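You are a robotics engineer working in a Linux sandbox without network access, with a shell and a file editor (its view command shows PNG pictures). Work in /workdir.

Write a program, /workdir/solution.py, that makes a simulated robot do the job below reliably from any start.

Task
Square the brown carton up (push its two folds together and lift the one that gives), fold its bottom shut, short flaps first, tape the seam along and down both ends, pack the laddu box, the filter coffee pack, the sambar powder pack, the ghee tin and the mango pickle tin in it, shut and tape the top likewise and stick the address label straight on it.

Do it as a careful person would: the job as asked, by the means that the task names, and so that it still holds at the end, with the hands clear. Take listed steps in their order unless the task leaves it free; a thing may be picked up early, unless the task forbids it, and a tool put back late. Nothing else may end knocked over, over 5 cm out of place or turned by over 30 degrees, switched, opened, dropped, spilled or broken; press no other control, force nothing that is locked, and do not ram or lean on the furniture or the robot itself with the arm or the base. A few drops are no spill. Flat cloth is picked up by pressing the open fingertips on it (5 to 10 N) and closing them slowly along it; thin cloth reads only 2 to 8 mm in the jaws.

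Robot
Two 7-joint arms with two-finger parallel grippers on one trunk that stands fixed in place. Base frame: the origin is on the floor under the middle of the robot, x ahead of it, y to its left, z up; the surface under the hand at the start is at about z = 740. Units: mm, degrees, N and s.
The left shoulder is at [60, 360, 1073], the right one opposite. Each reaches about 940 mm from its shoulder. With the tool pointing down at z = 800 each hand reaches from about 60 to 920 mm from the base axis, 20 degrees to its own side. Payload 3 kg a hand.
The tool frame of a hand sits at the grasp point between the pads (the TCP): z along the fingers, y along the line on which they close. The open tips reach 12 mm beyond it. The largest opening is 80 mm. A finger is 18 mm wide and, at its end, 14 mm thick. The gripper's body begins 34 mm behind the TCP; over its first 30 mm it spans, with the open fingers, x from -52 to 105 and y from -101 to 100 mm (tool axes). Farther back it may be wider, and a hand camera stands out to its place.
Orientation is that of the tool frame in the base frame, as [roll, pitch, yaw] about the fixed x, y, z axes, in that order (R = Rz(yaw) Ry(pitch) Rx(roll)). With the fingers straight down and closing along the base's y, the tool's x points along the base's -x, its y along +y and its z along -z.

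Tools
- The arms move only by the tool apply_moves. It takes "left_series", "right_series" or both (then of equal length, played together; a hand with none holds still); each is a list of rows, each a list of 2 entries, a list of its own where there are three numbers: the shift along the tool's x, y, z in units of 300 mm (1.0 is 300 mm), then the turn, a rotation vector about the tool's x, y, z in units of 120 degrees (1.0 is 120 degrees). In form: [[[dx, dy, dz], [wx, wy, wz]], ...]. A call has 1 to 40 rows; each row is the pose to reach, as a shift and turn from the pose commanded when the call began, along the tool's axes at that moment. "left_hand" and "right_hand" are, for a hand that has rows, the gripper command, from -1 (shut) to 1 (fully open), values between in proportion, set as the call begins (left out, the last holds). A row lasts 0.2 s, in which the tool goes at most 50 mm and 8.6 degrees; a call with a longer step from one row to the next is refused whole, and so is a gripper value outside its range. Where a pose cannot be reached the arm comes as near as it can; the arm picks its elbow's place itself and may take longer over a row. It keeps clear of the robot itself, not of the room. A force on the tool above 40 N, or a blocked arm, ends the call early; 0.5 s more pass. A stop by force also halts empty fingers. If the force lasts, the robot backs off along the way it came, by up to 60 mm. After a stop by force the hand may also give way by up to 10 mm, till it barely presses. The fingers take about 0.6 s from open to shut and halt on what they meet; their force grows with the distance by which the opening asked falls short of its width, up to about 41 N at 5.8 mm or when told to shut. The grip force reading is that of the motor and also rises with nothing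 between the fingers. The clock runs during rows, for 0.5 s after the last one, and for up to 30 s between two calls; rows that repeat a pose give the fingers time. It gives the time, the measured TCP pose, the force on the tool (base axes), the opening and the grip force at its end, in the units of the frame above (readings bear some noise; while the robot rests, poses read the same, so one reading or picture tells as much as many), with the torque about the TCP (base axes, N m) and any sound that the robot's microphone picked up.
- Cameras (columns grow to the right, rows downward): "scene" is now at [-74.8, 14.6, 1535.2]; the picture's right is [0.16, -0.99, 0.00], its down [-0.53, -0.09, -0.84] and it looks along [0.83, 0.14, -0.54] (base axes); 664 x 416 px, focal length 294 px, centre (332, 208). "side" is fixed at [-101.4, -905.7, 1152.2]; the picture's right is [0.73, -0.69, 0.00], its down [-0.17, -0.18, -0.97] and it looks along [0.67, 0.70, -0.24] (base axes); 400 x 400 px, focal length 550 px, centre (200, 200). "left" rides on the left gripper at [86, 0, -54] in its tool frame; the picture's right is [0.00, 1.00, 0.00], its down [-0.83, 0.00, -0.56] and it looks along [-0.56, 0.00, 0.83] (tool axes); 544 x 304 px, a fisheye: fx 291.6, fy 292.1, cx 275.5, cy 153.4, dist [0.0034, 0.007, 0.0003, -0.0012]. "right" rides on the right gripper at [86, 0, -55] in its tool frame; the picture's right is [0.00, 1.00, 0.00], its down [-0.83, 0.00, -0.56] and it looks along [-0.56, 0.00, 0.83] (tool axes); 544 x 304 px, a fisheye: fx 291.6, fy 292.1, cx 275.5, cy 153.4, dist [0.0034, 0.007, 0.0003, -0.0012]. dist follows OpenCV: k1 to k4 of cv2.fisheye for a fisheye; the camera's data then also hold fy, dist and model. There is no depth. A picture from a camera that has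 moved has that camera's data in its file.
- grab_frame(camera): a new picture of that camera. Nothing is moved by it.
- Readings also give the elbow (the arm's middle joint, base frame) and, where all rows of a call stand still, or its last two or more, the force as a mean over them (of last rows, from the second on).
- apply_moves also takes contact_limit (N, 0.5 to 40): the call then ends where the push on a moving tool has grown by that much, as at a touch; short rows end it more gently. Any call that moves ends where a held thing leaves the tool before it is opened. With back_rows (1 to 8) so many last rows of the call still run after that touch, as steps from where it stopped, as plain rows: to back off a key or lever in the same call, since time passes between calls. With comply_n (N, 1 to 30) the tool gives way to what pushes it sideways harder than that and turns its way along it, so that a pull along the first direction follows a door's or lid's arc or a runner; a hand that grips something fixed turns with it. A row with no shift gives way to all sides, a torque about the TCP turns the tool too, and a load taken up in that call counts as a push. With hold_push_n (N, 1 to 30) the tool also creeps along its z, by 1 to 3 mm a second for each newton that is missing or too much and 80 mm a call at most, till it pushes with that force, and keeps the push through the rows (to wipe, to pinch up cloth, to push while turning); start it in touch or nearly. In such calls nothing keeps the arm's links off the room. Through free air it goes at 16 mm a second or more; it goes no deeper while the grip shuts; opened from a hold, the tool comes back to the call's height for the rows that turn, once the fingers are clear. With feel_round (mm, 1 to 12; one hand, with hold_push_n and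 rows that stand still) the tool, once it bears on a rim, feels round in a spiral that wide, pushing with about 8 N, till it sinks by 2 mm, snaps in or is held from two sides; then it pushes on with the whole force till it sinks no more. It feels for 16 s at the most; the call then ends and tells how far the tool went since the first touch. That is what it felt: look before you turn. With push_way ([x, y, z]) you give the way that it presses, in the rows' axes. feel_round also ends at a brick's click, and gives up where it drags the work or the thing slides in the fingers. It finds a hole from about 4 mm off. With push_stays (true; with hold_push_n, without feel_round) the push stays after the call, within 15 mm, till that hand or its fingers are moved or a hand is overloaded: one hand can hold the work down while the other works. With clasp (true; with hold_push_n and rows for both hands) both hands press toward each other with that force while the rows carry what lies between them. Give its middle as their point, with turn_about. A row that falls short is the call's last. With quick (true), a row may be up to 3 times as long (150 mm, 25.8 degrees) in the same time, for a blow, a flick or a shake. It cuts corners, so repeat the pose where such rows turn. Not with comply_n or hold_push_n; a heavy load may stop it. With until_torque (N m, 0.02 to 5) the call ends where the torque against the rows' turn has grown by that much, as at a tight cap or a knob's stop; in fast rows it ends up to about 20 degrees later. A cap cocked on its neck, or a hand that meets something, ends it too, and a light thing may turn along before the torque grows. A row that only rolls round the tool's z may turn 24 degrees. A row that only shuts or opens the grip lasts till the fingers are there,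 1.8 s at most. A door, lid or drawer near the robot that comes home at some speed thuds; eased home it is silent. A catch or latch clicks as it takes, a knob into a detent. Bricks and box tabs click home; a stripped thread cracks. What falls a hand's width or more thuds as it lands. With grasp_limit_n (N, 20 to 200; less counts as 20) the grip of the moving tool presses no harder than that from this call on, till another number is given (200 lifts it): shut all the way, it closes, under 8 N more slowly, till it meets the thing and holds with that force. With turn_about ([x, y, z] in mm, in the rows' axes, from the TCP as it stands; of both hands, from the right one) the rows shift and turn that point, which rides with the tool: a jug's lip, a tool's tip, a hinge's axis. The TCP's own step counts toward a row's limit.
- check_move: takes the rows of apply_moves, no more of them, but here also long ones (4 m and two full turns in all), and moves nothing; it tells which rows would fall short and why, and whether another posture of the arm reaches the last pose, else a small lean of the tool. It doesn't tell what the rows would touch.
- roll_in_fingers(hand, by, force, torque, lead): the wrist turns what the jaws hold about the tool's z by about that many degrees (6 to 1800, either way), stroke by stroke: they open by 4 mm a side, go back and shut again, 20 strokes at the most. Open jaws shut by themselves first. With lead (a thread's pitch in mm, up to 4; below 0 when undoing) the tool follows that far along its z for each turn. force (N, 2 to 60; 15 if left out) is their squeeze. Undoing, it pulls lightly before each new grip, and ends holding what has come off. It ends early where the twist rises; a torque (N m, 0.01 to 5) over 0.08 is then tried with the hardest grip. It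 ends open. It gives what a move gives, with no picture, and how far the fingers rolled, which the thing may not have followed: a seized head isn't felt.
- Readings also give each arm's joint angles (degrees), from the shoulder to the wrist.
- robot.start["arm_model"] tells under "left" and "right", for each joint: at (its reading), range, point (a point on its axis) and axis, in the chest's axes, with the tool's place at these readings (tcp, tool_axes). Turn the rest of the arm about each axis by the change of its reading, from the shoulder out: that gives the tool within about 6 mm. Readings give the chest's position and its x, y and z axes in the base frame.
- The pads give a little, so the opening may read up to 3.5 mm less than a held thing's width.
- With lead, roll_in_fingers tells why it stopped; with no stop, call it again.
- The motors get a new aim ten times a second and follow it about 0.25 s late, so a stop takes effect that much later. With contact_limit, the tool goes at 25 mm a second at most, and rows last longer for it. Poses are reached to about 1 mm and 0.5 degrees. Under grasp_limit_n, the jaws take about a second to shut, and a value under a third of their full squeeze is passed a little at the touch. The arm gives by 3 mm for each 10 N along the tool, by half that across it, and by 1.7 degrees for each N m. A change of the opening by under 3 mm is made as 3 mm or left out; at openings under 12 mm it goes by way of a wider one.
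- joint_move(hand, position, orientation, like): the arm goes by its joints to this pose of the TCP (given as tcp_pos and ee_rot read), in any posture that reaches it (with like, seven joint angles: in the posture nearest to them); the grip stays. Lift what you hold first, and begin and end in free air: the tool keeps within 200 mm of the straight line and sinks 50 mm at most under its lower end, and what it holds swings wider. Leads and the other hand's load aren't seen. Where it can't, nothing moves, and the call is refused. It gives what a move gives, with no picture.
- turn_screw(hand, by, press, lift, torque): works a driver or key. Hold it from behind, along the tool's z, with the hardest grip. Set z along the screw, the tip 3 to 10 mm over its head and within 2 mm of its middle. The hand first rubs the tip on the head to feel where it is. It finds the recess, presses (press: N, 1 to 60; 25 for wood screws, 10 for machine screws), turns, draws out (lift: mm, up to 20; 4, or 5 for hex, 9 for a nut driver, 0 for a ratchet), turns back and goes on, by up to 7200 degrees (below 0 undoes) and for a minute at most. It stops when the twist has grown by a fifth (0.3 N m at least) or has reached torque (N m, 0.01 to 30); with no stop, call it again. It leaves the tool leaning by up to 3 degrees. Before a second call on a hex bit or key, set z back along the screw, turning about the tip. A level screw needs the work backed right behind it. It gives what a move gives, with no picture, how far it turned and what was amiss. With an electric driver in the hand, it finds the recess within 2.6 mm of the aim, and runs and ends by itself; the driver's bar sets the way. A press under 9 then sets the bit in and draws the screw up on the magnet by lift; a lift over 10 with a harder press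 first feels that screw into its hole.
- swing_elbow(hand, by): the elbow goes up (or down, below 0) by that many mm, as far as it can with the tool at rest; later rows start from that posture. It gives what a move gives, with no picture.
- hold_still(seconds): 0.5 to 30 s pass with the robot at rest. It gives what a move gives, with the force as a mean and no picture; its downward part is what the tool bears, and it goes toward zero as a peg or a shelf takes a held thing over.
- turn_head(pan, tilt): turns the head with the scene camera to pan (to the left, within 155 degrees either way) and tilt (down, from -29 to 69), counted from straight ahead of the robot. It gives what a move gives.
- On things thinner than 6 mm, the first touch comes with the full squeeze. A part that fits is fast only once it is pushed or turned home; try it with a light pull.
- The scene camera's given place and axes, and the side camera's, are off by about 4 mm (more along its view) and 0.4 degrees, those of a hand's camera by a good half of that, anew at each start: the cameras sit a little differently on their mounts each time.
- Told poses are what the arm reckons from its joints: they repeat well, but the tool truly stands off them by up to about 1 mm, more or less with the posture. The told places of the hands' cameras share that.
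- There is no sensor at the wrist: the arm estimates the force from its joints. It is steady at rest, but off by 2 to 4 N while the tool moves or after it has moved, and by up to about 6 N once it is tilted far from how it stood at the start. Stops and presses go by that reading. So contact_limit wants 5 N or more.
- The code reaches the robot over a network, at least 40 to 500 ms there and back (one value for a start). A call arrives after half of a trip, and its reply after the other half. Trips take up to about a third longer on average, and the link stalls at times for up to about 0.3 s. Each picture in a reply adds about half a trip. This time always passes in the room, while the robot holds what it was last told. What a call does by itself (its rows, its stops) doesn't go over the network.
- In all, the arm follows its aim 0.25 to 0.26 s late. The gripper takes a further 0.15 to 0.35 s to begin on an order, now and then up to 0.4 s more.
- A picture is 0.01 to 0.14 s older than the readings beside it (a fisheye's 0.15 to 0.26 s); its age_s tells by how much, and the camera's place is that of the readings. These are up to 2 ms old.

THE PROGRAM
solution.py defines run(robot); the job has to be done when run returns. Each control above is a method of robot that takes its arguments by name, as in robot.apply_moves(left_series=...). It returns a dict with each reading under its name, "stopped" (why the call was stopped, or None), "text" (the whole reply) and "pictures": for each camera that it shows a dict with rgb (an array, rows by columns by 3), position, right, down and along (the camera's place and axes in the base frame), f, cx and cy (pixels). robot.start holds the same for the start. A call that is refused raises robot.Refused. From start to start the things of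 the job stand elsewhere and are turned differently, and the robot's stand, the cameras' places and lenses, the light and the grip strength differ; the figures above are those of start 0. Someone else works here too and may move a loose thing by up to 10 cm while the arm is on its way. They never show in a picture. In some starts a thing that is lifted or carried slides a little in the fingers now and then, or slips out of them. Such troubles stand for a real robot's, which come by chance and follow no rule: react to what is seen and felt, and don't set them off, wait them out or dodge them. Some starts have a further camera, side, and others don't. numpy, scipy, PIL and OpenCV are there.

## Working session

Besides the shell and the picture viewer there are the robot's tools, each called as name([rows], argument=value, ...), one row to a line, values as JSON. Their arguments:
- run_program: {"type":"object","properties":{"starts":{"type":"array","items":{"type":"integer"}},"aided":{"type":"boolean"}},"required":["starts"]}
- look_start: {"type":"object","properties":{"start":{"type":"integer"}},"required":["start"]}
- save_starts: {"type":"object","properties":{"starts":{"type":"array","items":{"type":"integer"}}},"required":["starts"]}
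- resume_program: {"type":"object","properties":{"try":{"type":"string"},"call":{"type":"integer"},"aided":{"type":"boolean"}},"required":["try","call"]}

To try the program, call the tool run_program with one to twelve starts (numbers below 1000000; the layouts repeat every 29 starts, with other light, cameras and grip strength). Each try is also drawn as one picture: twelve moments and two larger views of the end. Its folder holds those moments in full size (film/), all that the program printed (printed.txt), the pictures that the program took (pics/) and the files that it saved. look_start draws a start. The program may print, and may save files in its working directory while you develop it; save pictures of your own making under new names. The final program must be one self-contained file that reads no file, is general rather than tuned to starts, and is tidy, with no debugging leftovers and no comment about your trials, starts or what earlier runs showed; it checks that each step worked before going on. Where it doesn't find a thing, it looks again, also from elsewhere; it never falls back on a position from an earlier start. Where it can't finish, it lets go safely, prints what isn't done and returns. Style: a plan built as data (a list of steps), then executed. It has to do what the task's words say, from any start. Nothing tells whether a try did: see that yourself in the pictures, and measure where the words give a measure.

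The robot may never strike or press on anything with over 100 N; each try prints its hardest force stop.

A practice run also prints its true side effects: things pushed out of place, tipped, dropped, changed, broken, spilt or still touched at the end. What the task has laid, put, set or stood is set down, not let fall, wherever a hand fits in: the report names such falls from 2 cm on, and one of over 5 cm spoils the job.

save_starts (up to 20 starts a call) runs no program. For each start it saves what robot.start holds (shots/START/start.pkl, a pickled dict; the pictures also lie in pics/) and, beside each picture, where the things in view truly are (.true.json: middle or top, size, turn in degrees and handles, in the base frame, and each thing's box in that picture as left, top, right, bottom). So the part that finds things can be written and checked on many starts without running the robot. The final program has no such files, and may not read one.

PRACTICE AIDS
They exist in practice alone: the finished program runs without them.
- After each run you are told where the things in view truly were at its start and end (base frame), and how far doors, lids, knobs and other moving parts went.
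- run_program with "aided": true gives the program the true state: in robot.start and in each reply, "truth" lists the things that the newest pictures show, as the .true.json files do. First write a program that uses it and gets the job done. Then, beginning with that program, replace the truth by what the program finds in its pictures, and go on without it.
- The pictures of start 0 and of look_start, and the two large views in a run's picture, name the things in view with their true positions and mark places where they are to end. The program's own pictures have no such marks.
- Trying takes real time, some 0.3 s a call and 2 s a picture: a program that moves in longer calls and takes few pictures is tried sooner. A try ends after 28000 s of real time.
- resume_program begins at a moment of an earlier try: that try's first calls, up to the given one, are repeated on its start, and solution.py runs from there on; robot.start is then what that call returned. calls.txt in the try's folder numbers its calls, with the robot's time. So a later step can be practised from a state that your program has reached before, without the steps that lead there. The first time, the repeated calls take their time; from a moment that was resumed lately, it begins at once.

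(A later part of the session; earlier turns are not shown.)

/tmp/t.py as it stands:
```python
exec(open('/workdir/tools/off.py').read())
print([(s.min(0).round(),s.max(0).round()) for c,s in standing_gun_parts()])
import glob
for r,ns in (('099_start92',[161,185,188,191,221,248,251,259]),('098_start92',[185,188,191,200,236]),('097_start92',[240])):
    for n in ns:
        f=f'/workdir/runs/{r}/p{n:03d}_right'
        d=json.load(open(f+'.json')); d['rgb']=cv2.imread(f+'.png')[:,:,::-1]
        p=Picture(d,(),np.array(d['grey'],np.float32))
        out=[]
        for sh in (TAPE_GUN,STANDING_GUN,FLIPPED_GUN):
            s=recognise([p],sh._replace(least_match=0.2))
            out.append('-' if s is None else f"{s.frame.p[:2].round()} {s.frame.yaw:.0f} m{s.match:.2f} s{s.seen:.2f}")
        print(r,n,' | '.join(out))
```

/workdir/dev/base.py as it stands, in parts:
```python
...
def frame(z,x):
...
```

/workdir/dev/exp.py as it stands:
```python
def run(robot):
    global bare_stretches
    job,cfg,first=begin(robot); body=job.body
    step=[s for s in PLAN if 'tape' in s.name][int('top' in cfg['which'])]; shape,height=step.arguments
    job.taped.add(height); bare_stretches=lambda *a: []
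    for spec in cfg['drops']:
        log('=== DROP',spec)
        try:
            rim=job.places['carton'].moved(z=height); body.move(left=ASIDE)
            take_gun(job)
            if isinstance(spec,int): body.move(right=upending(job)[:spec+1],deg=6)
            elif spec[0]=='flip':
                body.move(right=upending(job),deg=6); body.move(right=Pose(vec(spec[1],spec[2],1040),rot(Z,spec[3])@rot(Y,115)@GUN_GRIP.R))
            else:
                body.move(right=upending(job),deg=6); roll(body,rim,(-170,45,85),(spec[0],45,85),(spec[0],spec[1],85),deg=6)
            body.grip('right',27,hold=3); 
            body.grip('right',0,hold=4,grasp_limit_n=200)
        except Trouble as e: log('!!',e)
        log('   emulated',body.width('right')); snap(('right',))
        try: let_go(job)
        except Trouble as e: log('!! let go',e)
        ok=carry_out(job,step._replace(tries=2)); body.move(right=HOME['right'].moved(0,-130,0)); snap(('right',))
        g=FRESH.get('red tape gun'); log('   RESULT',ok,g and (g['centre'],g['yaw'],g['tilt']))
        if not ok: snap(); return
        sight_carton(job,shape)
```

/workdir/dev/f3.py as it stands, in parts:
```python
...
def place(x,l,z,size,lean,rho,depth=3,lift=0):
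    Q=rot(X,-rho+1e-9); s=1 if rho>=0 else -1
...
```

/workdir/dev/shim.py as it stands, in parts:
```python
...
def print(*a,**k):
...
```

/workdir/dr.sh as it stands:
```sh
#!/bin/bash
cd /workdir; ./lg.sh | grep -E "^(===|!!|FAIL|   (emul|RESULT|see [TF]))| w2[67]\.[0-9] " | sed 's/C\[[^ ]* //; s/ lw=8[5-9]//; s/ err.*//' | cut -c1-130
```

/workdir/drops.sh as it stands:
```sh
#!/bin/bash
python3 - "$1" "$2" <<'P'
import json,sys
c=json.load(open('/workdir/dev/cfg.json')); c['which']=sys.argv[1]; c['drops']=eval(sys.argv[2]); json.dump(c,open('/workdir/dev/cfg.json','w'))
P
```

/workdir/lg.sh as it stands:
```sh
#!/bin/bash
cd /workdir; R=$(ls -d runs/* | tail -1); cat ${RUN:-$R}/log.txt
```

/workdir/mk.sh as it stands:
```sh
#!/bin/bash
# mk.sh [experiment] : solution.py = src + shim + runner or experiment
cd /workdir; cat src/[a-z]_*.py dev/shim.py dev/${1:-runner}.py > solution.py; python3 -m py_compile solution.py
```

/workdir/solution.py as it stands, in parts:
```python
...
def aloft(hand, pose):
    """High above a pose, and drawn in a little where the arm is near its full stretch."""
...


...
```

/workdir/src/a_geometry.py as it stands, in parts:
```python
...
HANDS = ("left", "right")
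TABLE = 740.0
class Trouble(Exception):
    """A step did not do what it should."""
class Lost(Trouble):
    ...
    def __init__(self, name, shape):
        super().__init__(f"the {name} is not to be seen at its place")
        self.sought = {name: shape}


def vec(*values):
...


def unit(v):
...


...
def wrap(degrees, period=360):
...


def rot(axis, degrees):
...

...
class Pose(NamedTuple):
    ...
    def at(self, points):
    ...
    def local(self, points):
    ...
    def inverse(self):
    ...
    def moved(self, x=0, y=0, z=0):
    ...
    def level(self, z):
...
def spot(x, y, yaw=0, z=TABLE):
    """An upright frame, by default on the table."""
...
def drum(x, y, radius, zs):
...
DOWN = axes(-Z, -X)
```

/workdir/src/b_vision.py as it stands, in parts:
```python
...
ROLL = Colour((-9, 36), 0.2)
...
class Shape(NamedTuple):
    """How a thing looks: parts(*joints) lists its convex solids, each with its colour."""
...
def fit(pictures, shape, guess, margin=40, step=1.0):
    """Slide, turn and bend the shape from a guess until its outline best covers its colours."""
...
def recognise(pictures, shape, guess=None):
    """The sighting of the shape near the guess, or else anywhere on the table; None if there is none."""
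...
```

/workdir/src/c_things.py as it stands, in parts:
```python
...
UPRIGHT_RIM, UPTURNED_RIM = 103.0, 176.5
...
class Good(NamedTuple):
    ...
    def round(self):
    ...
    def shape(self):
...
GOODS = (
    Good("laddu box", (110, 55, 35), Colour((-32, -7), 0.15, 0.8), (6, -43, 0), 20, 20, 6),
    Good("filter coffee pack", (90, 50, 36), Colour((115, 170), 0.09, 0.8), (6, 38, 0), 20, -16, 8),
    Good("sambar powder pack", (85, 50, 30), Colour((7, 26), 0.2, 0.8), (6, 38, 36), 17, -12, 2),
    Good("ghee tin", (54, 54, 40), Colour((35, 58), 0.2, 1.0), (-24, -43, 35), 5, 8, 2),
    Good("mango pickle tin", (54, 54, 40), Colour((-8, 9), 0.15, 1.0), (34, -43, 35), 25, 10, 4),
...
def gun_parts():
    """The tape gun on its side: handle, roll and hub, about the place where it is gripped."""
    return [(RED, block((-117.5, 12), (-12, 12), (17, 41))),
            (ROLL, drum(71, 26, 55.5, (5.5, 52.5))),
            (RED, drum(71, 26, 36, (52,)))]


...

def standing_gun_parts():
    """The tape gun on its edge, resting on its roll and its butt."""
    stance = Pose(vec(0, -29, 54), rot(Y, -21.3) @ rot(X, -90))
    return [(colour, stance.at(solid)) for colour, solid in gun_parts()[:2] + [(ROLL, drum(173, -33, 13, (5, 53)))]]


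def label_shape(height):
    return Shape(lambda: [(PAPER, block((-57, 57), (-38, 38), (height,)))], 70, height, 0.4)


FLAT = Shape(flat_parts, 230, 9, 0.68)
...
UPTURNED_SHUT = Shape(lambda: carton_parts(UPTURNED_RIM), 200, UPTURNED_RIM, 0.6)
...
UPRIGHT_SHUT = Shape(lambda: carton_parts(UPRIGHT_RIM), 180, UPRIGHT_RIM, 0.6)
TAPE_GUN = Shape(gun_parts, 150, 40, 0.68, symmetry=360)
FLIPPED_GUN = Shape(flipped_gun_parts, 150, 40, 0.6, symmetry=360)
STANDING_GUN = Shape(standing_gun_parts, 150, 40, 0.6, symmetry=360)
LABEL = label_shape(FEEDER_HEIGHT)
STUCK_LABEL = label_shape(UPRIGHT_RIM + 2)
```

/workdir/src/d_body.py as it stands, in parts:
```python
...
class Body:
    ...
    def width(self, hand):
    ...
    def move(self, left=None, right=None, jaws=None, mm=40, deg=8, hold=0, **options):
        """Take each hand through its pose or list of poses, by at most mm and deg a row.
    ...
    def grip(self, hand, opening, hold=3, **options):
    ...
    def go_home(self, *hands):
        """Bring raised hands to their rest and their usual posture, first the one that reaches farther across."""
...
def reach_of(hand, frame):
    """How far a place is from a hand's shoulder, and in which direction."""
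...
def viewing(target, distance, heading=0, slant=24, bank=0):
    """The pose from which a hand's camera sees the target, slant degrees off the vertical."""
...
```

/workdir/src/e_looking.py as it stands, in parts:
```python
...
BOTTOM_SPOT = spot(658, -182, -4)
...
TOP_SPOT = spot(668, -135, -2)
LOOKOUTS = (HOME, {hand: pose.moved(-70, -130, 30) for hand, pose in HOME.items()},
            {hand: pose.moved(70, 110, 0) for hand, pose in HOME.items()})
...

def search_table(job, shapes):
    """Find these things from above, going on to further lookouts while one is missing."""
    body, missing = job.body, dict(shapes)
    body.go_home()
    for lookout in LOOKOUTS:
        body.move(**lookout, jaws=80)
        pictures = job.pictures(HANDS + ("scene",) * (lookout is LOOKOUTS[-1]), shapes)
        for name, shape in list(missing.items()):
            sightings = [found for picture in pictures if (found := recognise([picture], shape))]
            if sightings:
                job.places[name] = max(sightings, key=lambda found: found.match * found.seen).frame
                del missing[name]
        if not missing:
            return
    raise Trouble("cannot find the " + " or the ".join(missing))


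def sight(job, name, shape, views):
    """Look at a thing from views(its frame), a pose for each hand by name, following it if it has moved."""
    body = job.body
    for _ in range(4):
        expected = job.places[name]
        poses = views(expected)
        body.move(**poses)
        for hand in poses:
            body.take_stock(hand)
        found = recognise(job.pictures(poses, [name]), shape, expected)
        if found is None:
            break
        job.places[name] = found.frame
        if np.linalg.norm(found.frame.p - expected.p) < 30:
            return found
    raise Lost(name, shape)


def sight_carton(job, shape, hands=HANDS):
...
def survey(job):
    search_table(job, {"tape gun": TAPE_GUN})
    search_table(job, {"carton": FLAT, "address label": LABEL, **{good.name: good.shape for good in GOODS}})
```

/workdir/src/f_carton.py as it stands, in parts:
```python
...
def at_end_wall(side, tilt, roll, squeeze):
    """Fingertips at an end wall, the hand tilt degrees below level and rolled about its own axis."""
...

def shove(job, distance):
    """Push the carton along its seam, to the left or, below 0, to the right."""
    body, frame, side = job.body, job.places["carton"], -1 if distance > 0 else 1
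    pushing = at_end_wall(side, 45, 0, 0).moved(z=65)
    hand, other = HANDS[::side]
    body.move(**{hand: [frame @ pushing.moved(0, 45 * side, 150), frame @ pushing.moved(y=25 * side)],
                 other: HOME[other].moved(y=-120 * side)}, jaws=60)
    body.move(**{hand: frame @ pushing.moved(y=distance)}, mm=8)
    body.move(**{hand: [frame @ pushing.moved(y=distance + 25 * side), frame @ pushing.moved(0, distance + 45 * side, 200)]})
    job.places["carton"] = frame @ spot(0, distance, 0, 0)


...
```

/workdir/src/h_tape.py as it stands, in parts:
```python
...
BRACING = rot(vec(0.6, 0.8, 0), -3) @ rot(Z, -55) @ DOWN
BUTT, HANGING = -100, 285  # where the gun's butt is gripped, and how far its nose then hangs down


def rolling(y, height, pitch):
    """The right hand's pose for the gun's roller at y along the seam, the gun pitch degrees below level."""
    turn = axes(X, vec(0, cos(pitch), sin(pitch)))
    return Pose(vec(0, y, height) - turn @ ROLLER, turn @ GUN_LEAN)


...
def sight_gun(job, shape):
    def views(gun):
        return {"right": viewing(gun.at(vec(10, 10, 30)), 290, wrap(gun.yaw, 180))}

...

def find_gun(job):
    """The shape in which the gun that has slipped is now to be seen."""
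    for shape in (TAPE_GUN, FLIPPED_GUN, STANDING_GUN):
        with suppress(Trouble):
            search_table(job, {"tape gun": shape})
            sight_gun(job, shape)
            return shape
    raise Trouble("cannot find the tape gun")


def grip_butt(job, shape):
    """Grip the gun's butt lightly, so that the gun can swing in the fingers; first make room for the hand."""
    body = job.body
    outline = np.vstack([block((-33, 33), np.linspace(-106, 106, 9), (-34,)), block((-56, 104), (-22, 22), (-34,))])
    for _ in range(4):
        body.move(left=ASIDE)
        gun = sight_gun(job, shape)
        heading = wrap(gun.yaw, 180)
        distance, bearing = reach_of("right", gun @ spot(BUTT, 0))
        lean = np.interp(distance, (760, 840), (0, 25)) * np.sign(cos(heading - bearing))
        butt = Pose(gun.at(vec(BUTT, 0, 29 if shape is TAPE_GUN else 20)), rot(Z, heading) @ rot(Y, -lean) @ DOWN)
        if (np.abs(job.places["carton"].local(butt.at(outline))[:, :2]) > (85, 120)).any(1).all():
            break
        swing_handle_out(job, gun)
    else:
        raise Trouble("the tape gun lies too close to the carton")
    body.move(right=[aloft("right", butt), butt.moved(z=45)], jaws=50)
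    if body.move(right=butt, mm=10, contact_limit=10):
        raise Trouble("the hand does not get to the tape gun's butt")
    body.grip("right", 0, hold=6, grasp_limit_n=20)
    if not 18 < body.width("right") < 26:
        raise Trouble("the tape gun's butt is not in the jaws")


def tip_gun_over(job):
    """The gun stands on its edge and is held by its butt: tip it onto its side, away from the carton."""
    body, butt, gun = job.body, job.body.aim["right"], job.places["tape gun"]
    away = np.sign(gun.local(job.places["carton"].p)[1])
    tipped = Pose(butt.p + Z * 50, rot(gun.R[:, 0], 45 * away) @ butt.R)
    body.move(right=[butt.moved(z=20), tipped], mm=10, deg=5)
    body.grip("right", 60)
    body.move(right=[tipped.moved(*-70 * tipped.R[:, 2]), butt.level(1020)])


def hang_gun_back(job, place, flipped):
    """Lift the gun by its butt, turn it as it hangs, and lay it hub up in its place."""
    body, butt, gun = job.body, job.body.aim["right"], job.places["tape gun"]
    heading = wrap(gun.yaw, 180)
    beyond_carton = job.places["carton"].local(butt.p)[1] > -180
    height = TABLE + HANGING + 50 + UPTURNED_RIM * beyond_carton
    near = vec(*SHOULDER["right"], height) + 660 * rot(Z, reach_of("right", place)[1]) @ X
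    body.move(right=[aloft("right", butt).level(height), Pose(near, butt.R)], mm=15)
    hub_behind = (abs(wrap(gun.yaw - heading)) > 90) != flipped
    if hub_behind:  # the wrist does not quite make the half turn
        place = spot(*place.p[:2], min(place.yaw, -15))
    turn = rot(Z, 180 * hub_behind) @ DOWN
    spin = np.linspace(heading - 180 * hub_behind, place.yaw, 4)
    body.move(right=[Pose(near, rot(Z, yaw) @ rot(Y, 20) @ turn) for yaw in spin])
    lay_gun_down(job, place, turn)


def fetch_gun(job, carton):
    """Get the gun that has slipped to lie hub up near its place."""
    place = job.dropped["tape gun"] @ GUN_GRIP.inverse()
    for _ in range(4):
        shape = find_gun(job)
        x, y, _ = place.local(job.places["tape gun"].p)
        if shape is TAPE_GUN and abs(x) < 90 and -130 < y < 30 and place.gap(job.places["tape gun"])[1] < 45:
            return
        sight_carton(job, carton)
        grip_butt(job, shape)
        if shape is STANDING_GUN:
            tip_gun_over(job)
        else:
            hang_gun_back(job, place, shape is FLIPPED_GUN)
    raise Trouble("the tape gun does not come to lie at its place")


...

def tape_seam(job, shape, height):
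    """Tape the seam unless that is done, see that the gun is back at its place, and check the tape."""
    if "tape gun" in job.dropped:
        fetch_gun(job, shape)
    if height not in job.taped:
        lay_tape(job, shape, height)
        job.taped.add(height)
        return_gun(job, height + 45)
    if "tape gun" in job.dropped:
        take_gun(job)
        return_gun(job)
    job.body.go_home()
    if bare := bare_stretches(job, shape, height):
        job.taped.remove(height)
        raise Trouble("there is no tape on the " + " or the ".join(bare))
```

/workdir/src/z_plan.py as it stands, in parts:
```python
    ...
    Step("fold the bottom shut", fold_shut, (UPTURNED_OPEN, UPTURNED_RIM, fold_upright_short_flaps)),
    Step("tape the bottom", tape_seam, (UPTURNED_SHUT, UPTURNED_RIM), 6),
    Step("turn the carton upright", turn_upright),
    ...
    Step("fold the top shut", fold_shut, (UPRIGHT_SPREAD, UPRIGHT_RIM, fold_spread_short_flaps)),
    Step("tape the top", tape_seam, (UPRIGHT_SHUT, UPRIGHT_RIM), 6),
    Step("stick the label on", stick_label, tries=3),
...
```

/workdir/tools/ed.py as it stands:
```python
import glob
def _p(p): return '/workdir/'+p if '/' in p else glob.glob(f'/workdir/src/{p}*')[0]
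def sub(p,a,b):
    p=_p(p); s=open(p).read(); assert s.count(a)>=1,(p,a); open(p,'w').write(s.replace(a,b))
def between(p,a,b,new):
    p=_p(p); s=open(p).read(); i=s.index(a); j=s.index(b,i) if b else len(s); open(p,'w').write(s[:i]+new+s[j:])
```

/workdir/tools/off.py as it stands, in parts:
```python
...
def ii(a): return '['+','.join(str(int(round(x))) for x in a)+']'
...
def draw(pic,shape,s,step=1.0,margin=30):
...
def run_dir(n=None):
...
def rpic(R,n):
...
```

```bash
cd /workdir; ./lg.sh | sed -n '/^#246/,$p' | grep -v "^#[0-9]* J" | sed 's/ lw=8[5-9]//; s/ err.*//' | cut -c1-170 | head -50
```

```text
#246 R[769,-479,794] F[-2,1,-6] | C[590,-178,866]-3  red[801,-465,794]-6 
#247 R[720,-472,947] | C[590,-178,866]-3  red[703,-480,918]140t74 
#248 R[659,-387,1047] | C[590,-178,866]-3  red[658,-407,1018]-99t90 
#249 R[659,-387,1047] F[-3,1,2] w27.0 | C[593,-108,866]0  red[664,-480,789]91t90  heard: thud
#250 R[659,-387,1047] F[-3,1,2] w0.0 g34 | C[593,-108,866]0  
   emulated 0.0
#252 R[659,-387,1047] F[-3,1,2] w0.0 g33 | C[593,-108,866]0  
#253 L[600,480,1150] w79.9 | C[593,-108,866]0  
#254 L[600,480,1150] | C[593,-108,866]0  
#255 R[659,-388,1047] w14.0 | C[593,-108,866]0  
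#256 R[622,-384,1060] F[-2,2,2] | C[593,-108,866]0  
#257 R[621,-385,1060] F[-3,2,3] | C[593,-108,866]0  
#262 L[600,130,1150] w79.9 R[600,-341,1150] w79.9 | C[593,-108,866]0 
#265 L[530,0,1180] w79.9 R[529,-470,1180] w79.9 | C[593,-108,866]0 
#268 L[670,238,1150] w79.9 R[669,-232,1150] w79.9 | C[593,-108,866]0 
#274 L[600,130,1150] w79.9 R[600,-340,1149] w79.9 | C[593,-108,866]0 
#277 L[531,1,1180] w79.9 R[530,-469,1181] w79.9 | C[593,-108,866]0 
#280 L[669,238,1150] w79.9 R[670,-231,1150] w79.9 | C[593,-108,866]0 
#286 L[600,131,1150] w79.9 R[600,-340,1150] w79.9 | C[593,-108,866]0 
#289 R[653,-469,972] | C[593,-108,866]0 
   see STANDING_GUN [664,-533] 91.9  m0.74 s0.83
#291 L[631,-61,1107] R[631,-319,1106] | C[593,-108,866]0 
   see UPTURNED_SHUT [671,-112] 0.2  m0.92 s1.00
#294 L[633,17,1106] R[634,-240,1105] | C[593,-108,866]0 
   see UPTURNED_SHUT [671,-114] 0.0  m0.94 s1.00
#297 L[600,480,1150] | C[593,-108,866]0 
#298 R[653,-485,972] | C[593,-108,866]0  
   see STANDING_GUN [663,-529] 91.3  m0.76 s0.70
#300 R[666,-629,806] w50.0 | C[593,-108,866]0  
#301 R[665,-629,760] | C[593,-108,866]0  
#302 R[666,-629,760] w34.0 g17 | C[593,-108,866]0  
!! Trouble in 'tape the bottom': the tape gun's butt is not in the jaws
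#303 L[600,480,1150] w79.9 | C[593,-108,866]0  
#304 L[600,480,1150] | C[593,-108,866]0  
#305 R[666,-629,760] w48.1 | C[593,-108,866]0  
#306 R[666,-629,1050] | C[593,-108,866]0  
#311 L[600,130,1150] w79.9 R[600,-340,1150] w79.9 | C[593,-108,866]0 
#314 L[530,0,1180] w79.9 R[530,-470,1180] w79.9 | C[593,-108,866]0 
#317 L[670,238,1150] w79.9 R[669,-232,1150] w79.9 | C[593,-108,866]0 
#323 L[600,130,1150] w79.9 R[600,-340,1150] w79.9 | C[593,-108,866]0 
#326 L[530,-1,1180] w79.9 R[529,-471,1180] w79.9 | C[593,-108,866]0 
#329 L[670,240,1150] w79.9 R[670,-230,1150] w79.9 | C[593,-108,866]0 
#335 L[600,129,1150] w79.9 R[600,-340,1150] w79.9 | C[593,-108,866]0 
#338 R[651,-468,971] | C[593,-108,866]0 
   see STANDING_GUN [663,-534] 90.9  m0.75 s0.85
#340 L[633,15,1107] R[633,-243,1106] | C[593,-108,866]0 
   see UPTURNED_SHUT [672,-114] 0.2  m0.94 s1.00
#343 L[600,479,1150] | C[593,-108,866]0 
#344 R[652,-487,972] | C[593,-108,866]0  
   see STANDING_GUN [663,-524] 90.9  m0.78 s0.73
```

```bash
cd /workdir; cat > /tmp/e.py <<'E'
exec(open('/workdir/tools/ed.py').read())
sub('c_things','(-12, 12), (17, 41))','(-12, 12), (12, 46))')
sub('h_tape','''    if not 18 < body.width("right") < 26:
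        raise Trouble("the tape gun's butt''','''    if not 18 < body.width("right") < 38:
        raise Trouble("the tape gun's butt''')
sub('f_carton','def shove(job, distance):','def shove(job, distance, height=65):')
sub('f_carton','at_end_wall(side, 45, 0, 0).moved(z=65)','at_end_wall(side, 45, 0, 0).moved(z=height)')
sub('h_tape','''def tape_seam(job, shape, height):
    """Tape the seam unless that is done, see that the gun is back at its place, and check the tape."""
    if "tape gun" in job.dropped:
        fetch_gun(job, shape)
''','''def tape_seam(job, shape, height, place):
    """Tape the seam unless that is done, see that the gun is back at its place, and check the tape."""
    if "tape gun" in job.dropped:
        fetch_gun(job, shape)
        knocked = sight_carton(job, shape).frame.p[1] - place.p[1]
        if abs(knocked) > 30:
            shove(job, -knocked, 0.65 * height)
            job.body.go_home()
''')
sub('z_plan','(UPTURNED_SHUT, UPTURNED_RIM), 6)','(UPTURNED_SHUT, UPTURNED_RIM, BOTTOM_SPOT), 6)')
sub('z_plan','(UPRIGHT_SHUT, UPRIGHT_RIM), 6)','(UPRIGHT_SHUT, UPRIGHT_RIM, TOP_SPOT), 6)')
sub('dev/exp.py','shape,height=step.arguments','shape,height,_=step.arguments')
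sub('dev/exp.py',"body.grip('right',27,hold=3); ","body.grip('right',30,hold=3); ")
E
python3 /tmp/e.py; python3 /tmp/t.py | cut -c1-110 | sed -n '2,4p;7,9p'; ./drops.sh bottom "[(-180,-45),(-180,45),(230,-45),('flip',740,-560,110),(-180,-45)]"; ./mk.sh exp
```

```text
099_start92 161 [ 733. -478.] -7 m0.85 s0.99 | [ 705. -467.] 2 m0.47 s0.82 | [ 795. -489.] -154 m0.30 s1.00
099_start92 185 [ 719. -514.] -25 m0.47 s1.00 | [ 712. -497.] -13 m0.82 s1.00 | [ 747. -489.] 3 m0.38 s1.00
099_start92 188 [ 722. -510.] -21 m0.37 s1.00 | [ 709. -497.] -13 m0.87 s1.00 | [ 744. -477.] 8 m0.41 s1.00
099_start92 248 [ 721. -512.] -25 m0.49 s1.00 | [ 713. -494.] -13 m0.82 s1.00 | [ 744. -487.] 2 m0.37 s1.00
099_start92 251 [ 723. -513.] -22 m0.43 s0.98 | [ 705. -496.] -13 m0.91 s0.86 | [ 732. -478.] 6 m0.39 s1.00
099_start92 259 [ 719. -512.] -22 m0.38 s1.00 | [ 712. -499.] -12 m0.86 s1.00 | [ 743. -507.] -16 m0.26 s1.00
```

resume_program(try="091_start92", call=158, aided=true)

```text
start 92: the program ran to its end; ended at 918 s after 322 calls; force stops 0; side effects: none; picture: runs/101_start92/film.png
truly, at the start (base frame, mm): brown carton middle [678.0, -94.0, 742.0], turned -96.0 degrees; laddu box middle [629.0, 221.0, 757.0], turned -1.0 degrees; brown carton inside top [634.0, -90.0, 818.0], turned -96.0 degrees; filter coffee pack middle [651.0, 107.0, 758.0], turned 5.0 degrees; sambar powder pack middle [868.0, 180.0, 755.0], turned 28.0 degrees; ghee tin middle [756.0, 130.0, 760.0], turned -103.0 degrees; mango pickle tin middle [889.0, 64.0, 760.0], turned -63.0 degrees; address label middle [914.0, -191.0, 815.0], turned -107.0 degrees; brown carton back bottom flap middle [574.0, -234.0, 751.0], turned to 0.0 degrees (shut 90.0, open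 0.0); brown carton right bottom flap middle [575.0, -270.0, 744.0], turned to -0.0 degrees (shut 90.0, open 0.0); brown carton back wall middle [663.0, -243.0, 751.0], turned to 178.0 degrees (shut 90.0, open 0.0); brown carton back top flap middle [751.0, -252.0, 751.0], turned to 0.0 degrees (shut 90.0, open 0.0); brown carton front bottom flap middle [590.0, -85.0, 742.0], turned to 0.0 degrees (shut 90.0, open 0.0); brown carton left bottom flap middle [597.0, -51.0, 748.0], turned to 0.0 degrees (shut 90.0, open 0.0); brown carton left wall middle [681.0, -59.0, 748.0], turned to 2.0 degrees (shut 90.0, open 0.0); brown carton front top flap middle [766.0, -103.0, 742.0], turned to 0.0 degrees (shut 90.0, open 0.0)
truly, at the end (base frame, mm): brown carton middle [588.0, -219.0, 866.0], turned -91.0 degrees; laddu box middle [625.0, 242.0, 757.0], turned 5.0 degrees; brown carton inside top [665.0, -221.0, 911.0], turned -91.0 degrees; filter coffee pack middle [628.0, 188.0, 758.0], turned 6.0 degrees; sambar powder pack middle [782.0, 218.0, 755.0], turned -12.0 degrees; ghee tin middle [757.0, 130.0, 760.0], turned -103.0 degrees; mango pickle tin middle [793.0, 319.0, 760.0], turned -46.0 degrees; address label middle [914.0, -191.0, 815.0], turned -107.0 degrees; brown carton right bottom flap middle [664.0, -296.0, 913.0], turned to 90.0 degrees (shut 90.0, open 0.0); brown carton right wall middle [662.0, -335.0, 866.0], turned to 88.4 degrees (shut 90.0, open 0.0); brown carton front bottom flap middle [626.0, -220.0, 917.0], turned to 90.3 degrees (shut 90.0, open 0.0); brown carton back bottom flap middle [703.0, -226.0, 917.0], turned to 90.3 degrees (shut 90.0, open 0.0); brown carton left bottom flap middle [665.0, -149.0, 913.0], turned to 90.0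 degrees (shut 90.0, open 0.0); red tape gun middle [682.0, -6.0, 824.0], turned 87.0 degrees; brown carton left wall middle [667.0, -111.0, 866.0], turned to 88.4 degrees (shut 90.0, open 0.0); brown carton right top flap middle [662.0, -334.0, 782.0], turned to 1.4 degrees (shut 90.0, open 0.0)
truly, parts that move: brown carton back bottom flap turns from 90 (shut) to 0 (open) degrees: 0 at the start, 0 to 90.3 on the way, 90.3 at the end; brown carton right bottom flap turns from 90 (shut) to 0 (open) degrees: -0 at the start, -0 to 90 on the way, 90 at the end; brown carton back wall turns from 90 (shut) to 0 (open) degrees: 178 at the start, 91.6 to 178 on the way, 91.6 at the end; brown carton back top flap turns from 90 (shut) to 0 (open) degrees: 0 at the start, 0 to 1.5 on the way, 1.5 at the end; brown carton front bottom flap turns from 90 (shut) to 0 (open) degrees: 0 at the start, 0 to 90.3 on the way, 90.3 at the end; brown carton left bottom flap turns from 90 (shut) to 0 (open) degrees: 0 at the start, 0 to 90 on the way, 90 at the end; brown carton left wall turns from 90 (shut) to 0 (open) degrees: 2 at the start, 2 to 88.4 on the way, 88.4 at the end; brown carton front top flap turns from 90 (shut) to 0 (open) degrees: 0 at the start, 0 to 1.3 on the way, 1.3 at the end
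Trouble in 'tape the bottom': cannot find the tape gun
Trouble in 'tape the bottom': cannot find the tape gun
```

```bash
cd /workdir; sed -i 's/w2\[67\]\\.\[0-9\]/w(29|30)\\.[0-9]/' dr.sh; ./dr.sh
```

```text
=== DROP [-180, -45]
   see TAPE_GUN [733,-478] -7.2  m0.85 s0.98  
#170 R[655,-388,1047] F[-3,2,2] w30.1 |  red[644,-473,789]90t90 
   emulated 0.0
   see FLIPPED_GUN [603,-519] 110.0  m0.88 s1.00
   see FLIPPED_GUN [601,-522] 109.1  m0.88 s1.00
   see TAPE_GUN [750,-479] -7.1  m0.87 s1.00  
   see TAPE_GUN [750,-479] -7.2  m0.86 s0.99  
   RESULT True None
=== DROP [-180, 45]
   see TAPE_GUN [729,-475] -7.2  m0.86 s0.98  
#308 R[662,-384,1137] w30.1 |  red[747,-558,769]80  heard: thud
   emulated 0.0
   see TAPE_GUN [755,-594] 79.9  m0.87 s0.99  
   see TAPE_GUN [754,-595] 79.6  m0.87 s0.99  
   see TAPE_GUN [738,-474] -6.6  m0.86 s1.00  
   see TAPE_GUN [738,-474] -6.5  m0.86 s1.00  
   RESULT True ([761.0, -461.0, 769.0], -7.0, 0)
=== DROP [230, -45]
   see TAPE_GUN [725,-473] -7.3  m0.85 s0.98  
#382 R[675,26,1047] w30.1 | lad[625,242,757]5 fil[628,188,758]6 red[682,-6,824]87t90  heard: thud
   emulated 0.0
!! Trouble in 'tape the bottom': cannot find the tape gun
!! Trouble in 'tape the bottom': cannot find the tape gun
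   RESULT False ([682.0, -6.0, 824.0], 87.0, 90)
```

```bash
cd /workdir; d=runs/101_start92; python3 tools/mont.py /tmp/m.png 2 1 $(ls $d/*left.png | tail -3 | head -1) $(ls $d/*side.png | tail -1)
```

```text
(no output)
```

View /tmp/m.png

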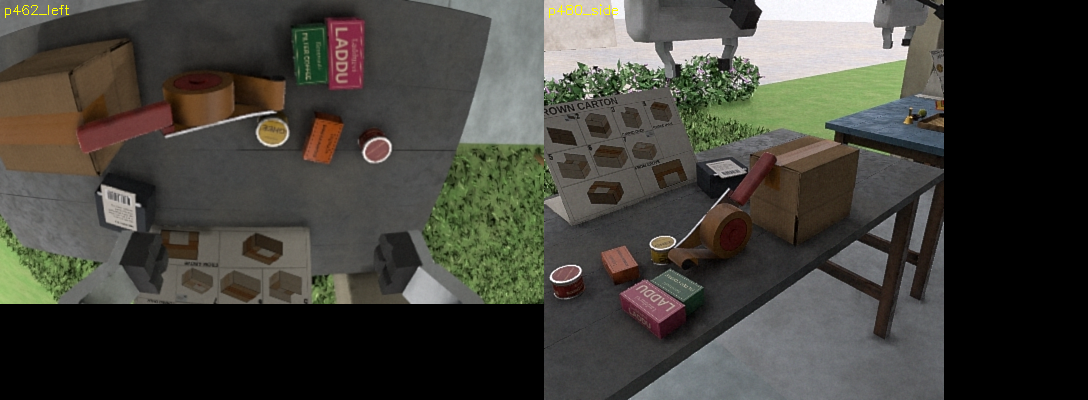

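```bash
cd /workdir; cat > /tmp/e.py <<'E'
exec(open('/workdir/tools/ed.py').read())
between('c_things','def standing_gun_parts():','def label_shape(height):','''def gun_on_edge(pitch):
    """The tape gun standing on its roll, its nose pitch degrees below level; the handle comes first."""
    turn = rot(Y, pitch) @ rot(X, -90)
    stance = Pose(vec(71, 0, 55.5) - turn @ vec(71, 26, 29), turn)
    parts = gun_parts()[:2] + [(ROLL, drum(173, -33, 13, (5, 53)))]
    return Shape(lambda: [(colour, stance.at(solid)) for colour, solid in parts], 150, 40, 0.65, symmetry=360)


''')
sub('c_things','STANDING_GUN = Shape(standing_gun_parts, 150, 40, 0.6, symmetry=360)\n','GUN_ON_BUTT, GUN_ON_NOSE = gun_on_edge(-21.3), gun_on_edge(51)\n')
sub('c_things','; the handle comes first."""','."""')
sub('h_tape','for shape in (TAPE_GUN, FLIPPED_GUN, STANDING_GUN):','for shape in BUTTS:')
sub('h_tape','''def rolling(y''','''def rolling(y''')
sub('h_tape','''BUTT, HANGING = -100, 285  # where the gun's butt is gripped, and how far its nose then hangs down
''','''BUTT, HANGING = -100, 285  # where the gun's butt is gripped, and how far its nose then hangs down
BUTTS = {TAPE_GUN: vec(BUTT, 0, 29), FLIPPED_GUN: vec(BUTT, 0, 20), GUN_ON_BUTT: vec(BUTT, 0, 20), GUN_ON_NOSE: vec(-13, 0, 200)}
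''')
sub('h_tape','''reach_of("right", gun @ spot(BUTT, 0))''','''reach_of("right", gun @ spot(BUTTS[shape][0], 0))''')
sub('h_tape','''gun.at(vec(BUTT, 0, 29 if shape is TAPE_GUN else 20))''','''gun.at(BUTTS[shape])''')
sub('h_tape','''(np.abs(job.places["carton"].local(butt.at(outline))[:, :2]) > (85, 120)).any(1).all()''','''(np.abs(job.places["carton"].local(butt.at(outline))) > (85, 120, 220)).any(1).all()''')
sub('h_tape','''    body.move(right=[aloft("right", butt), butt.moved(z=45)], jaws=50)''','''    body.move(right=[aloft("right", butt).level(1040), butt.moved(z=45)], jaws=62)''')
sub('h_tape','''[aloft("right", butt).level(height), Pose(near''','''[aloft("right", butt).level(height), Pose(near''')
between('h_tape','''    away = np.sign(gun.local(job.places["carton"].p)[1])''','def hang_gun_back','''    away = np.sign(gun.local(job.places["carton"].p)[1])
    rise = max(0, TABLE + 70 - butt.p[2])
    tipping = [(gun @ Pose(rise * angle / 45 * Z, rot(X, angle * away)) @ gun.inverse()) @ butt for angle in (15, 30, 45)]
    body.move(right=tipping, mm=12, deg=5)
    body.grip("right", 66)
    body.move(right=[tipping[-1].moved(*-60 * tipping[-1].R[:, 2]), Pose(tipping[-1].level(1040).p, butt.R)])


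''')
sub('h_tape','''        if shape is STANDING_GUN:''','''        if shape in (GUN_ON_BUTT, GUN_ON_NOSE):''')
sub('h_tape','''        return {"right": viewing(gun.at(vec(10, 10, 30)), 290, wrap(gun.yaw, 180))}''','''        return {"right": viewing(gun.at(vec(10, 10, 30)), 290 + 130 * (shape is GUN_ON_NOSE), wrap(gun.yaw, 180))}''')
E
python3 /tmp/e.py; cat > /tmp/t.py <<'E'
exec(open('/workdir/tools/off.py').read())
print(GUN_ON_NOSE.parts()[0][1].round())
for r,ns in (('101',[458,459,461,462,464,465]),('099',[185,248]),('098',[185,191])):
    R=run_dir(r)
    for n in ns:
        try: p=rpic(R,n)
        except IndexError: continue
        out=[]
        for sh in (TAPE_GUN,FLIPPED_GUN,GUN_ON_BUTT,GUN_ON_NOSE):
            s=recognise([p],sh._replace(least_match=0.2))
            out.append('-' if s is None else f"{ii(s.frame.p[:2])} {s.frame.yaw:.0f} m{s.match:.2f} s{s.seen:.2f}")
        print(r,n,' | '.join(out))
E
ls runs/101_start92/p4[5-7]*.png | xargs -n1 basename | tr '\n' ' '; python3 /tmp/t.py
```

```text
p450_left.png p451_right.png p453_left.png p454_right.png p456_left.png p457_right.png p458_scene.png p462_left.png p463_right.png p465_left.png p466_right.png p468_left.png p469_right.png p470_scene.png p478_right.png p479_scene.png [[-18. -17. 226.]
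 [-18.  17. 226.]
 [-37. -17. 211.]
 [-37.  17. 211.]
 [ 63. -17. 125.]
 [ 63.  17. 125.]
 [ 45. -17. 110.]
 [ 45.  17. 110.]]
101 458 [784,-19] 134 m0.47 s1.00 | [690,241] 11 m0.49 s1.00 | [765,-31] 154 m0.51 s1.00 | [654,-52] 64 m0.50 s1.00
101 462 [756,-142] 98 m0.45 s1.00 | [808,280] -89 m0.36 s1.00 | [715,-59] 114 m0.57 s1.00 | [675,-74] 81 m0.60 s1.00
101 465 [752,-48] 113 m0.42 s1.00 | [804,270] -92 m0.34 s1.00 | [728,-45] 130 m0.50 s1.00 | [669,-75] 76 m0.55 s1.00
099 185 [719,-514] -25 m0.47 s1.00 | [747,-489] 3 m0.38 s1.00 | [716,-498] -13 m0.83 s1.00 | [637,-447] -30 m0.48 s1.00
099 248 [723,-512] -23 m0.49 s0.96 | [745,-487] 2 m0.39 s1.00 | [717,-495] -13 m0.83 s0.98 | [642,-439] -34 m0.44 s1.00
098 185 [786,308] -119 m0.47 s0.60 | [733,-383] -11 m0.89 s1.00 | [762,230] -111 m0.44 s0.94 | [605,-363] -5 m0.35 s1.00
098 191 [780,306] -109 m0.42 s0.88 | [734,-381] -12 m0.93 s1.00 | [770,246] -105 m0.53 s1.00 | -
```

```bash
cd /workdir; cat > /tmp/t2.py <<'E'
exec(open('/workdir/tools/off.py').read())
R=run_dir('101'); ims=[]
for n in (462,463,465,468,469):
    p=rpic(R,n); out=[]
    for pitch in (36,40,44,48):
        sh=gun_on_edge(pitch); s=fit([p],sh,spot(679,-59,87))
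        out.append(f"{ii(s.frame.p[:2])} {s.frame.yaw:.0f} m{s.match:.2f} s{s.seen:.2f}")
        if pitch==44: ims.append(draw(p,sh,s,1.5,120))
    print(n,' | '.join(out))
cv2.imwrite('/tmp/m.png',np.hstack(ims[:4]))
E
python3 /tmp/t2.py
```

```text
462 [685,-61] 90 m0.70 s1.00 | [682,-63] 87 m0.68 s1.00 | [681,-67] 86 m0.66 s1.00 | [678,-69] 83 m0.64 s1.00
463 [687,-59] 90 m0.44 s1.00 | [681,-66] 87 m0.47 s1.00 | [680,-76] 87 m0.41 s1.00 | [679,-93] 87 m0.33 s1.00
465 [684,-58] 90 m0.70 s1.00 | [680,-61] 86 m0.69 s1.00 | [678,-65] 85 m0.67 s1.00 | [673,-70] 80 m0.59 s1.00
468 [685,-59] 89 m0.71 s1.00 | [684,-61] 87 m0.70 s1.00 | [683,-64] 87 m0.69 s1.00 | [682,-68] 86 m0.66 s1.00
469 [686,-58] 89 m0.59 s1.00 | [683,-59] 88 m0.65 s1.00 | [681,-70] 85 m0.59 s1.00 | [679,-82] 82 m0.45 s1.00
```

View /tmp/m.png

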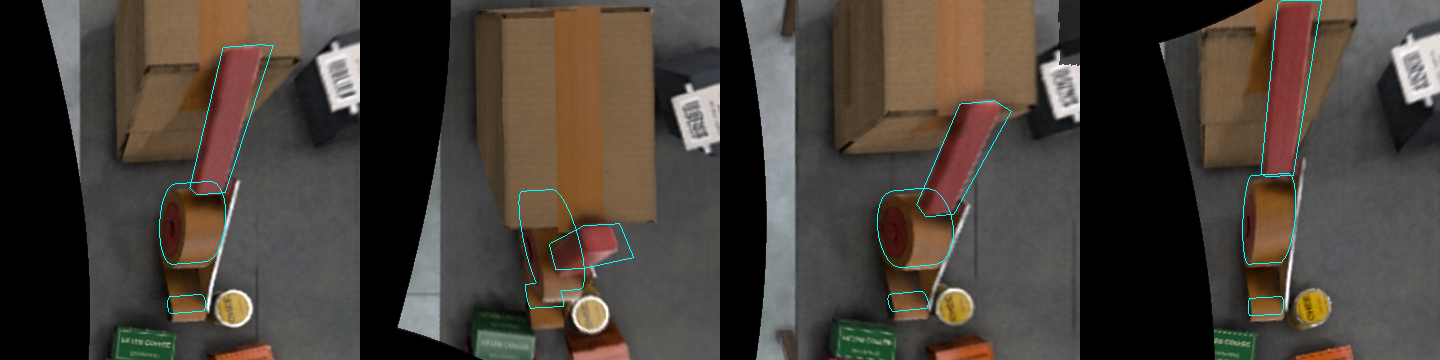

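```bash
cd /workdir; cat > /tmp/e.py <<'E'
exec(open('/workdir/tools/ed.py').read())
sub('c_things','[(ROLL, drum(173, -33, 13, (5, 53)))]','[(ROLL, np.vstack([drum(178, -33, 13, (5, 53)), drum(71, 26, 13, (5, 53))]))]')
sub('c_things','150, 40, 0.65, symmetry=360)','150, 40, 0.6, symmetry=360)')
sub('c_things','GUN_ON_BUTT, GUN_ON_NOSE = gun_on_edge(-21.3), gun_on_edge(51)\n','GUN_ON_BUTT, GUN_ON_NOSE = gun_on_edge(-21.3), gun_on_edge(41)\n')
between('h_tape','BUTTS = ','\n\n\n','')
sub('h_tape','hangs down\n\n\n\n','hangs down\n\n\n')
between('h_tape','def find_gun(job):','def grip_butt','')
sub('h_tape','''        distance, bearing = reach_of("right", gun @ spot(BUTTS[shape][0], 0))''','''        ends = gun.at(shape.parts()[0][1]).reshape(2, 4, 3).mean(1)
        butt = Pose(ends[0] + 17 * unit(ends[1] - ends[0]), DOWN)
        distance, bearing = reach_of("right", butt)''')
sub('h_tape','''Pose(gun.at(BUTTS[shape]), rot(Z''','''Pose(butt.p, rot(Z''')
sub('h_tape','''        shape = find_gun(job)
''','''        shape = search_table(job, {"tape gun": [TAPE_GUN, FLIPPED_GUN, GUN_ON_BUTT, GUN_ON_NOSE]})["tape gun"]
''')
sub('a_geometry','self.sought = {name: shape}','self.sought = {name: [shape]}')
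between('e_looking','def search_table(job, shapes):','def sight(job','''def search_table(job, sought):
    """Find things from above, going on to further lookouts while one is missing.

    sought lists for each name the shapes that the thing may show; tells the one that each does show.
    """
    body, shown = job.body, {}
    body.go_home()
    for lookout in LOOKOUTS:
        body.move(**lookout, jaws=80)
        pictures = job.pictures(HANDS + ("scene",) * (lookout is LOOKOUTS[-1]), sought)
        for name in sought.keys() - shown.keys():
            sightings = [(found, shape) for picture in pictures for shape in sought[name]
                         if (found := recognise([picture], shape))]
            if sightings:
                found, shown[name] = max(sightings, key=lambda pair: pair[0].match * pair[0].seen)
                job.places[name] = found.frame
        if len(shown) == len(sought):
            return shown
    raise Trouble("cannot find the " + " or the ".join(sought.keys() - shown.keys()))


''')
sub('e_looking','{"tape gun": TAPE_GUN}','{"tape gun": [TAPE_GUN]}')
sub('e_looking','{"carton": FLAT, "address label": LABEL, **{good.name: good.shape for good in GOODS}}','{"carton": [FLAT], "address label": [LABEL], **{good.name: [good.shape] for good in GOODS}}')
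E
python3 /tmp/e.py; sed -n 1,16p src/h_tape.py | tail -8; sed -i 's/\[458,459,461,462,464,465\]/[458,462,463,465,468]/; s/(.098.,\[185,191\])/("098",[185,191]),("101",[161]),("100",[173,176])/' /tmp/t.py; python3 /tmp/t.py | tail -12
```

```text
TAIL = 45
BRACING = rot(vec(0.6, 0.8, 0), -3) @ rot(Z, -55) @ DOWN
BUTT, HANGING = -100, 285  # where the gun's butt is gripped, and how far its nose then hangs down


def rolling(y, height, pitch):
    """The right hand's pose for the gun's roller at y along the seam, the gun pitch degrees below level."""
    turn = axes(X, vec(0, cos(pitch), sin(pitch)))
 [ 36. -17. 105.]
 [ 36.  17. 105.]]
101 458 [784,-19] 134 m0.47 s1.00 | [690,241] 11 m0.49 s1.00 | [764,-30] 154 m0.51 s1.00 | [689,-59] 87 m0.73 s1.00
101 462 [756,-142] 98 m0.45 s1.00 | [808,280] -89 m0.36 s1.00 | [716,-59] 115 m0.58 s1.00 | [683,-64] 87 m0.78 s1.00
101 463 [787,309] -119 m0.46 s0.60 | [742,90] 114 m0.38 s1.00 | [758,221] -109 m0.37 s0.96 | [707,100] 64 m0.39 s1.00
101 465 [752,-48] 113 m0.42 s1.00 | [804,270] -92 m0.34 s1.00 | [727,-47] 129 m0.54 s1.00 | [679,-62] 86 m0.78 s1.00
101 468 [733,-228] 91 m0.39 s1.00 | [686,-92] 118 m0.33 s1.00 | [708,-141] 102 m0.44 s1.00 | [695,-172] 87 m0.51 s1.00
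099 185 [719,-514] -25 m0.47 s1.00 | [747,-489] 3 m0.38 s1.00 | [715,-497] -13 m0.89 s1.00 | [645,-455] -26 m0.58 s1.00
099 248 [723,-512] -23 m0.49 s0.96 | [745,-487] 2 m0.39 s1.00 | [716,-495] -13 m0.90 s0.96 | [650,-450] -28 m0.55 s1.00
098 185 [786,308] -119 m0.47 s0.60 | [733,-383] -11 m0.89 s1.00 | [761,230] -109 m0.45 s0.92 | [636,-368] -28 m0.41 s1.00
098 191 [780,306] -109 m0.42 s0.88 | [734,-381] -12 m0.93 s1.00 | [771,246] -105 m0.54 s1.00 | -
101 161 [733,-478] -7 m0.85 s0.98 | [796,-489] -154 m0.30 s1.00 | [862,-508] 158 m0.51 s1.00 | [731,-465] -14 m0.40 s1.00
```

```bash
cd /workdir; sed -i 's/for colour, solid in parts\], 150, 40, 0.6, /for colour, solid in parts], 150, 40, 0.65, /' src/c_things.py; ./drops.sh bottom "[(230,-45),(-180,-45),(230,45),(0,45),(-150,-45)]"; ./mk.sh exp
```

```text
(no output)
```

resume_program(try="091_start92", call=158, aided=true)

```text
start 92: the program ran to its end; ended at 484 s after 67 calls; force stops 0; side effects: none; picture: runs/102_start92/film.png
truly, at the start (base frame, mm): brown carton middle [678.0, -94.0, 742.0], turned -96.0 degrees; laddu box middle [629.0, 221.0, 757.0], turned -1.0 degrees; brown carton inside top [634.0, -90.0, 818.0], turned -96.0 degrees; filter coffee pack middle [651.0, 107.0, 758.0], turned 5.0 degrees; sambar powder pack middle [868.0, 180.0, 755.0], turned 28.0 degrees; ghee tin middle [756.0, 130.0, 760.0], turned -103.0 degrees; mango pickle tin middle [889.0, 64.0, 760.0], turned -63.0 degrees; address label middle [914.0, -191.0, 815.0], turned -107.0 degrees; brown carton back bottom flap middle [574.0, -234.0, 751.0], turned to 0.0 degrees (shut 90.0, open 0.0); brown carton right bottom flap middle [575.0, -270.0, 744.0], turned to -0.0 degrees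 (shut 90.0, open 0.0); brown carton back wall middle [663.0, -243.0, 751.0], turned to 178.0 degrees (shut 90.0, open 0.0); brown carton back top flap middle [751.0, -252.0, 751.0], turned to 0.0 degrees (shut 90.0, open 0.0); brown carton front bottom flap middle [590.0, -85.0, 742.0], turned to 0.0 degrees (shut 90.0, open 0.0); brown carton left bottom flap middle [597.0, -51.0, 748.0], turned to 0.0 degrees (shut 90.0, open 0.0); brown carton left wall middle [681.0, -59.0, 748.0], turned to 2.0 degrees (shut 90.0, open 0.0); brown carton front top flap middle [766.0, -103.0, 742.0], turned to 0.0 degrees (shut 90.0, open 0.0)
truly, at the end (base frame, mm): brown carton middle [586.0, -211.0, 866.0], turned -98.0 degrees; laddu box middle [628.0, 225.0, 757.0], turned 2.0 degrees; brown carton inside top [662.0, -221.0, 911.0], turned -98.0 degrees; filter coffee pack middle [635.0, 149.0, 758.0], turned 42.0 degrees; sambar powder pack middle [782.0, 218.0, 755.0], turned -12.0 degrees; ghee tin middle [782.0, 136.0, 760.0], turned -114.0 degrees; mango pickle tin middle [793.0, 319.0, 760.0], turned -46.0 degrees; address label middle [914.0, -191.0, 815.0], turned -107.0 degrees; brown carton right bottom flap middle [653.0, -296.0, 913.0], turned to 90.0 degrees (shut 90.0, open 0.0); brown carton right wall middle [647.0, -334.0, 866.0], turned to 88.4 degrees (shut 90.0, open 0.0); brown carton front bottom flap middle [624.0, -216.0, 917.0], turned to 90.3 degrees (shut 90.0, open 0.0); brown carton back bottom flap middle [700.0, -230.0, 917.0], turned to 90.3 degrees (shut 90.0, open 0.0); brown carton left bottom flap middle [671.0, -150.0, 913.0], turned to 90.0 degrees (shut 90.0, open 0.0); red tape gun middle [728.0, 5.0, 825.0], turned 97.0 degrees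; brown carton left wall middle [677.0, -112.0, 866.0], turned to 88.4 degrees (shut 90.0, open 0.0); brown carton back wall middle [738.0, -235.0, 866.0], turned to 91.6 degrees (shut 90.0, open 0.0)
truly, parts that move: brown carton back bottom flap turns from 90 (shut) to 0 (open) degrees: 0 at the start, 0 to 90.3 on the way, 90.3 at the end; brown carton right bottom flap turns from 90 (shut) to 0 (open) degrees: -0 at the start, -0 to 90 on the way, 90 at the end; brown carton back wall turns from 90 (shut) to 0 (open) degrees: 178 at the start, 91.6 to 178 on the way, 91.6 at the end; brown carton back top flap turns from 90 (shut) to 0 (open) degrees: 0 at the start, 0 to 1.5 on the way, 1.5 at the end; brown carton front bottom flap turns from 90 (shut) to 0 (open) degrees: 0 at the start, 0 to 90.3 on the way, 90.3 at the end; brown carton left bottom flap turns from 90 (shut) to 0 (open) degrees: 0 at the start, 0 to 90 on the way, 90 at the end; brown carton left wall turns from 90 (shut) to 0 (open) degrees: 2 at the start, 2 to 88.4 on the way, 88.4 at the end; brown carton front top flap turns from 90 (shut) to 0 (open) degrees: 0 at the start, 0 to 1.3 on the way, 1.2 at the end
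Trouble in 'tape the bottom': the right hand fell short of its pose
Trouble in 'tape the bottom': the tape gun is not to be seen at its place
```

```bash
cd /workdir; sed -i 's/see \[TF\]/see [TFG]/' dr.sh; ./dr.sh
```

```text
=== DROP [230, -45]
   see TAPE_GUN [733,-478] -7.2  m0.85 s0.98  
#170 R[681,21,1047] w30.1 | lad[628,225,757]2 fil[635,149,758]42 ghe[770,136,760]-112 red[702,2,824]87t90  heard: thud
   emulated 0.0
   see GUN_ON_NOSE [698,-55] 85.7  m0.75 s1.00
!! Trouble in 'tape the bottom': the right hand fell short of its pose
   see GUN_ON_NOSE NONE [('[785,195]', 0.4, np.float64(0.56)), ('[741,-63]', 0.62, np.float64(1.0))]
!! Trouble in 'tape the bottom': the tape gun is not to be seen at its place
   RESULT False ([728.0, 5.0, 825.0], 97.0, 73)
```

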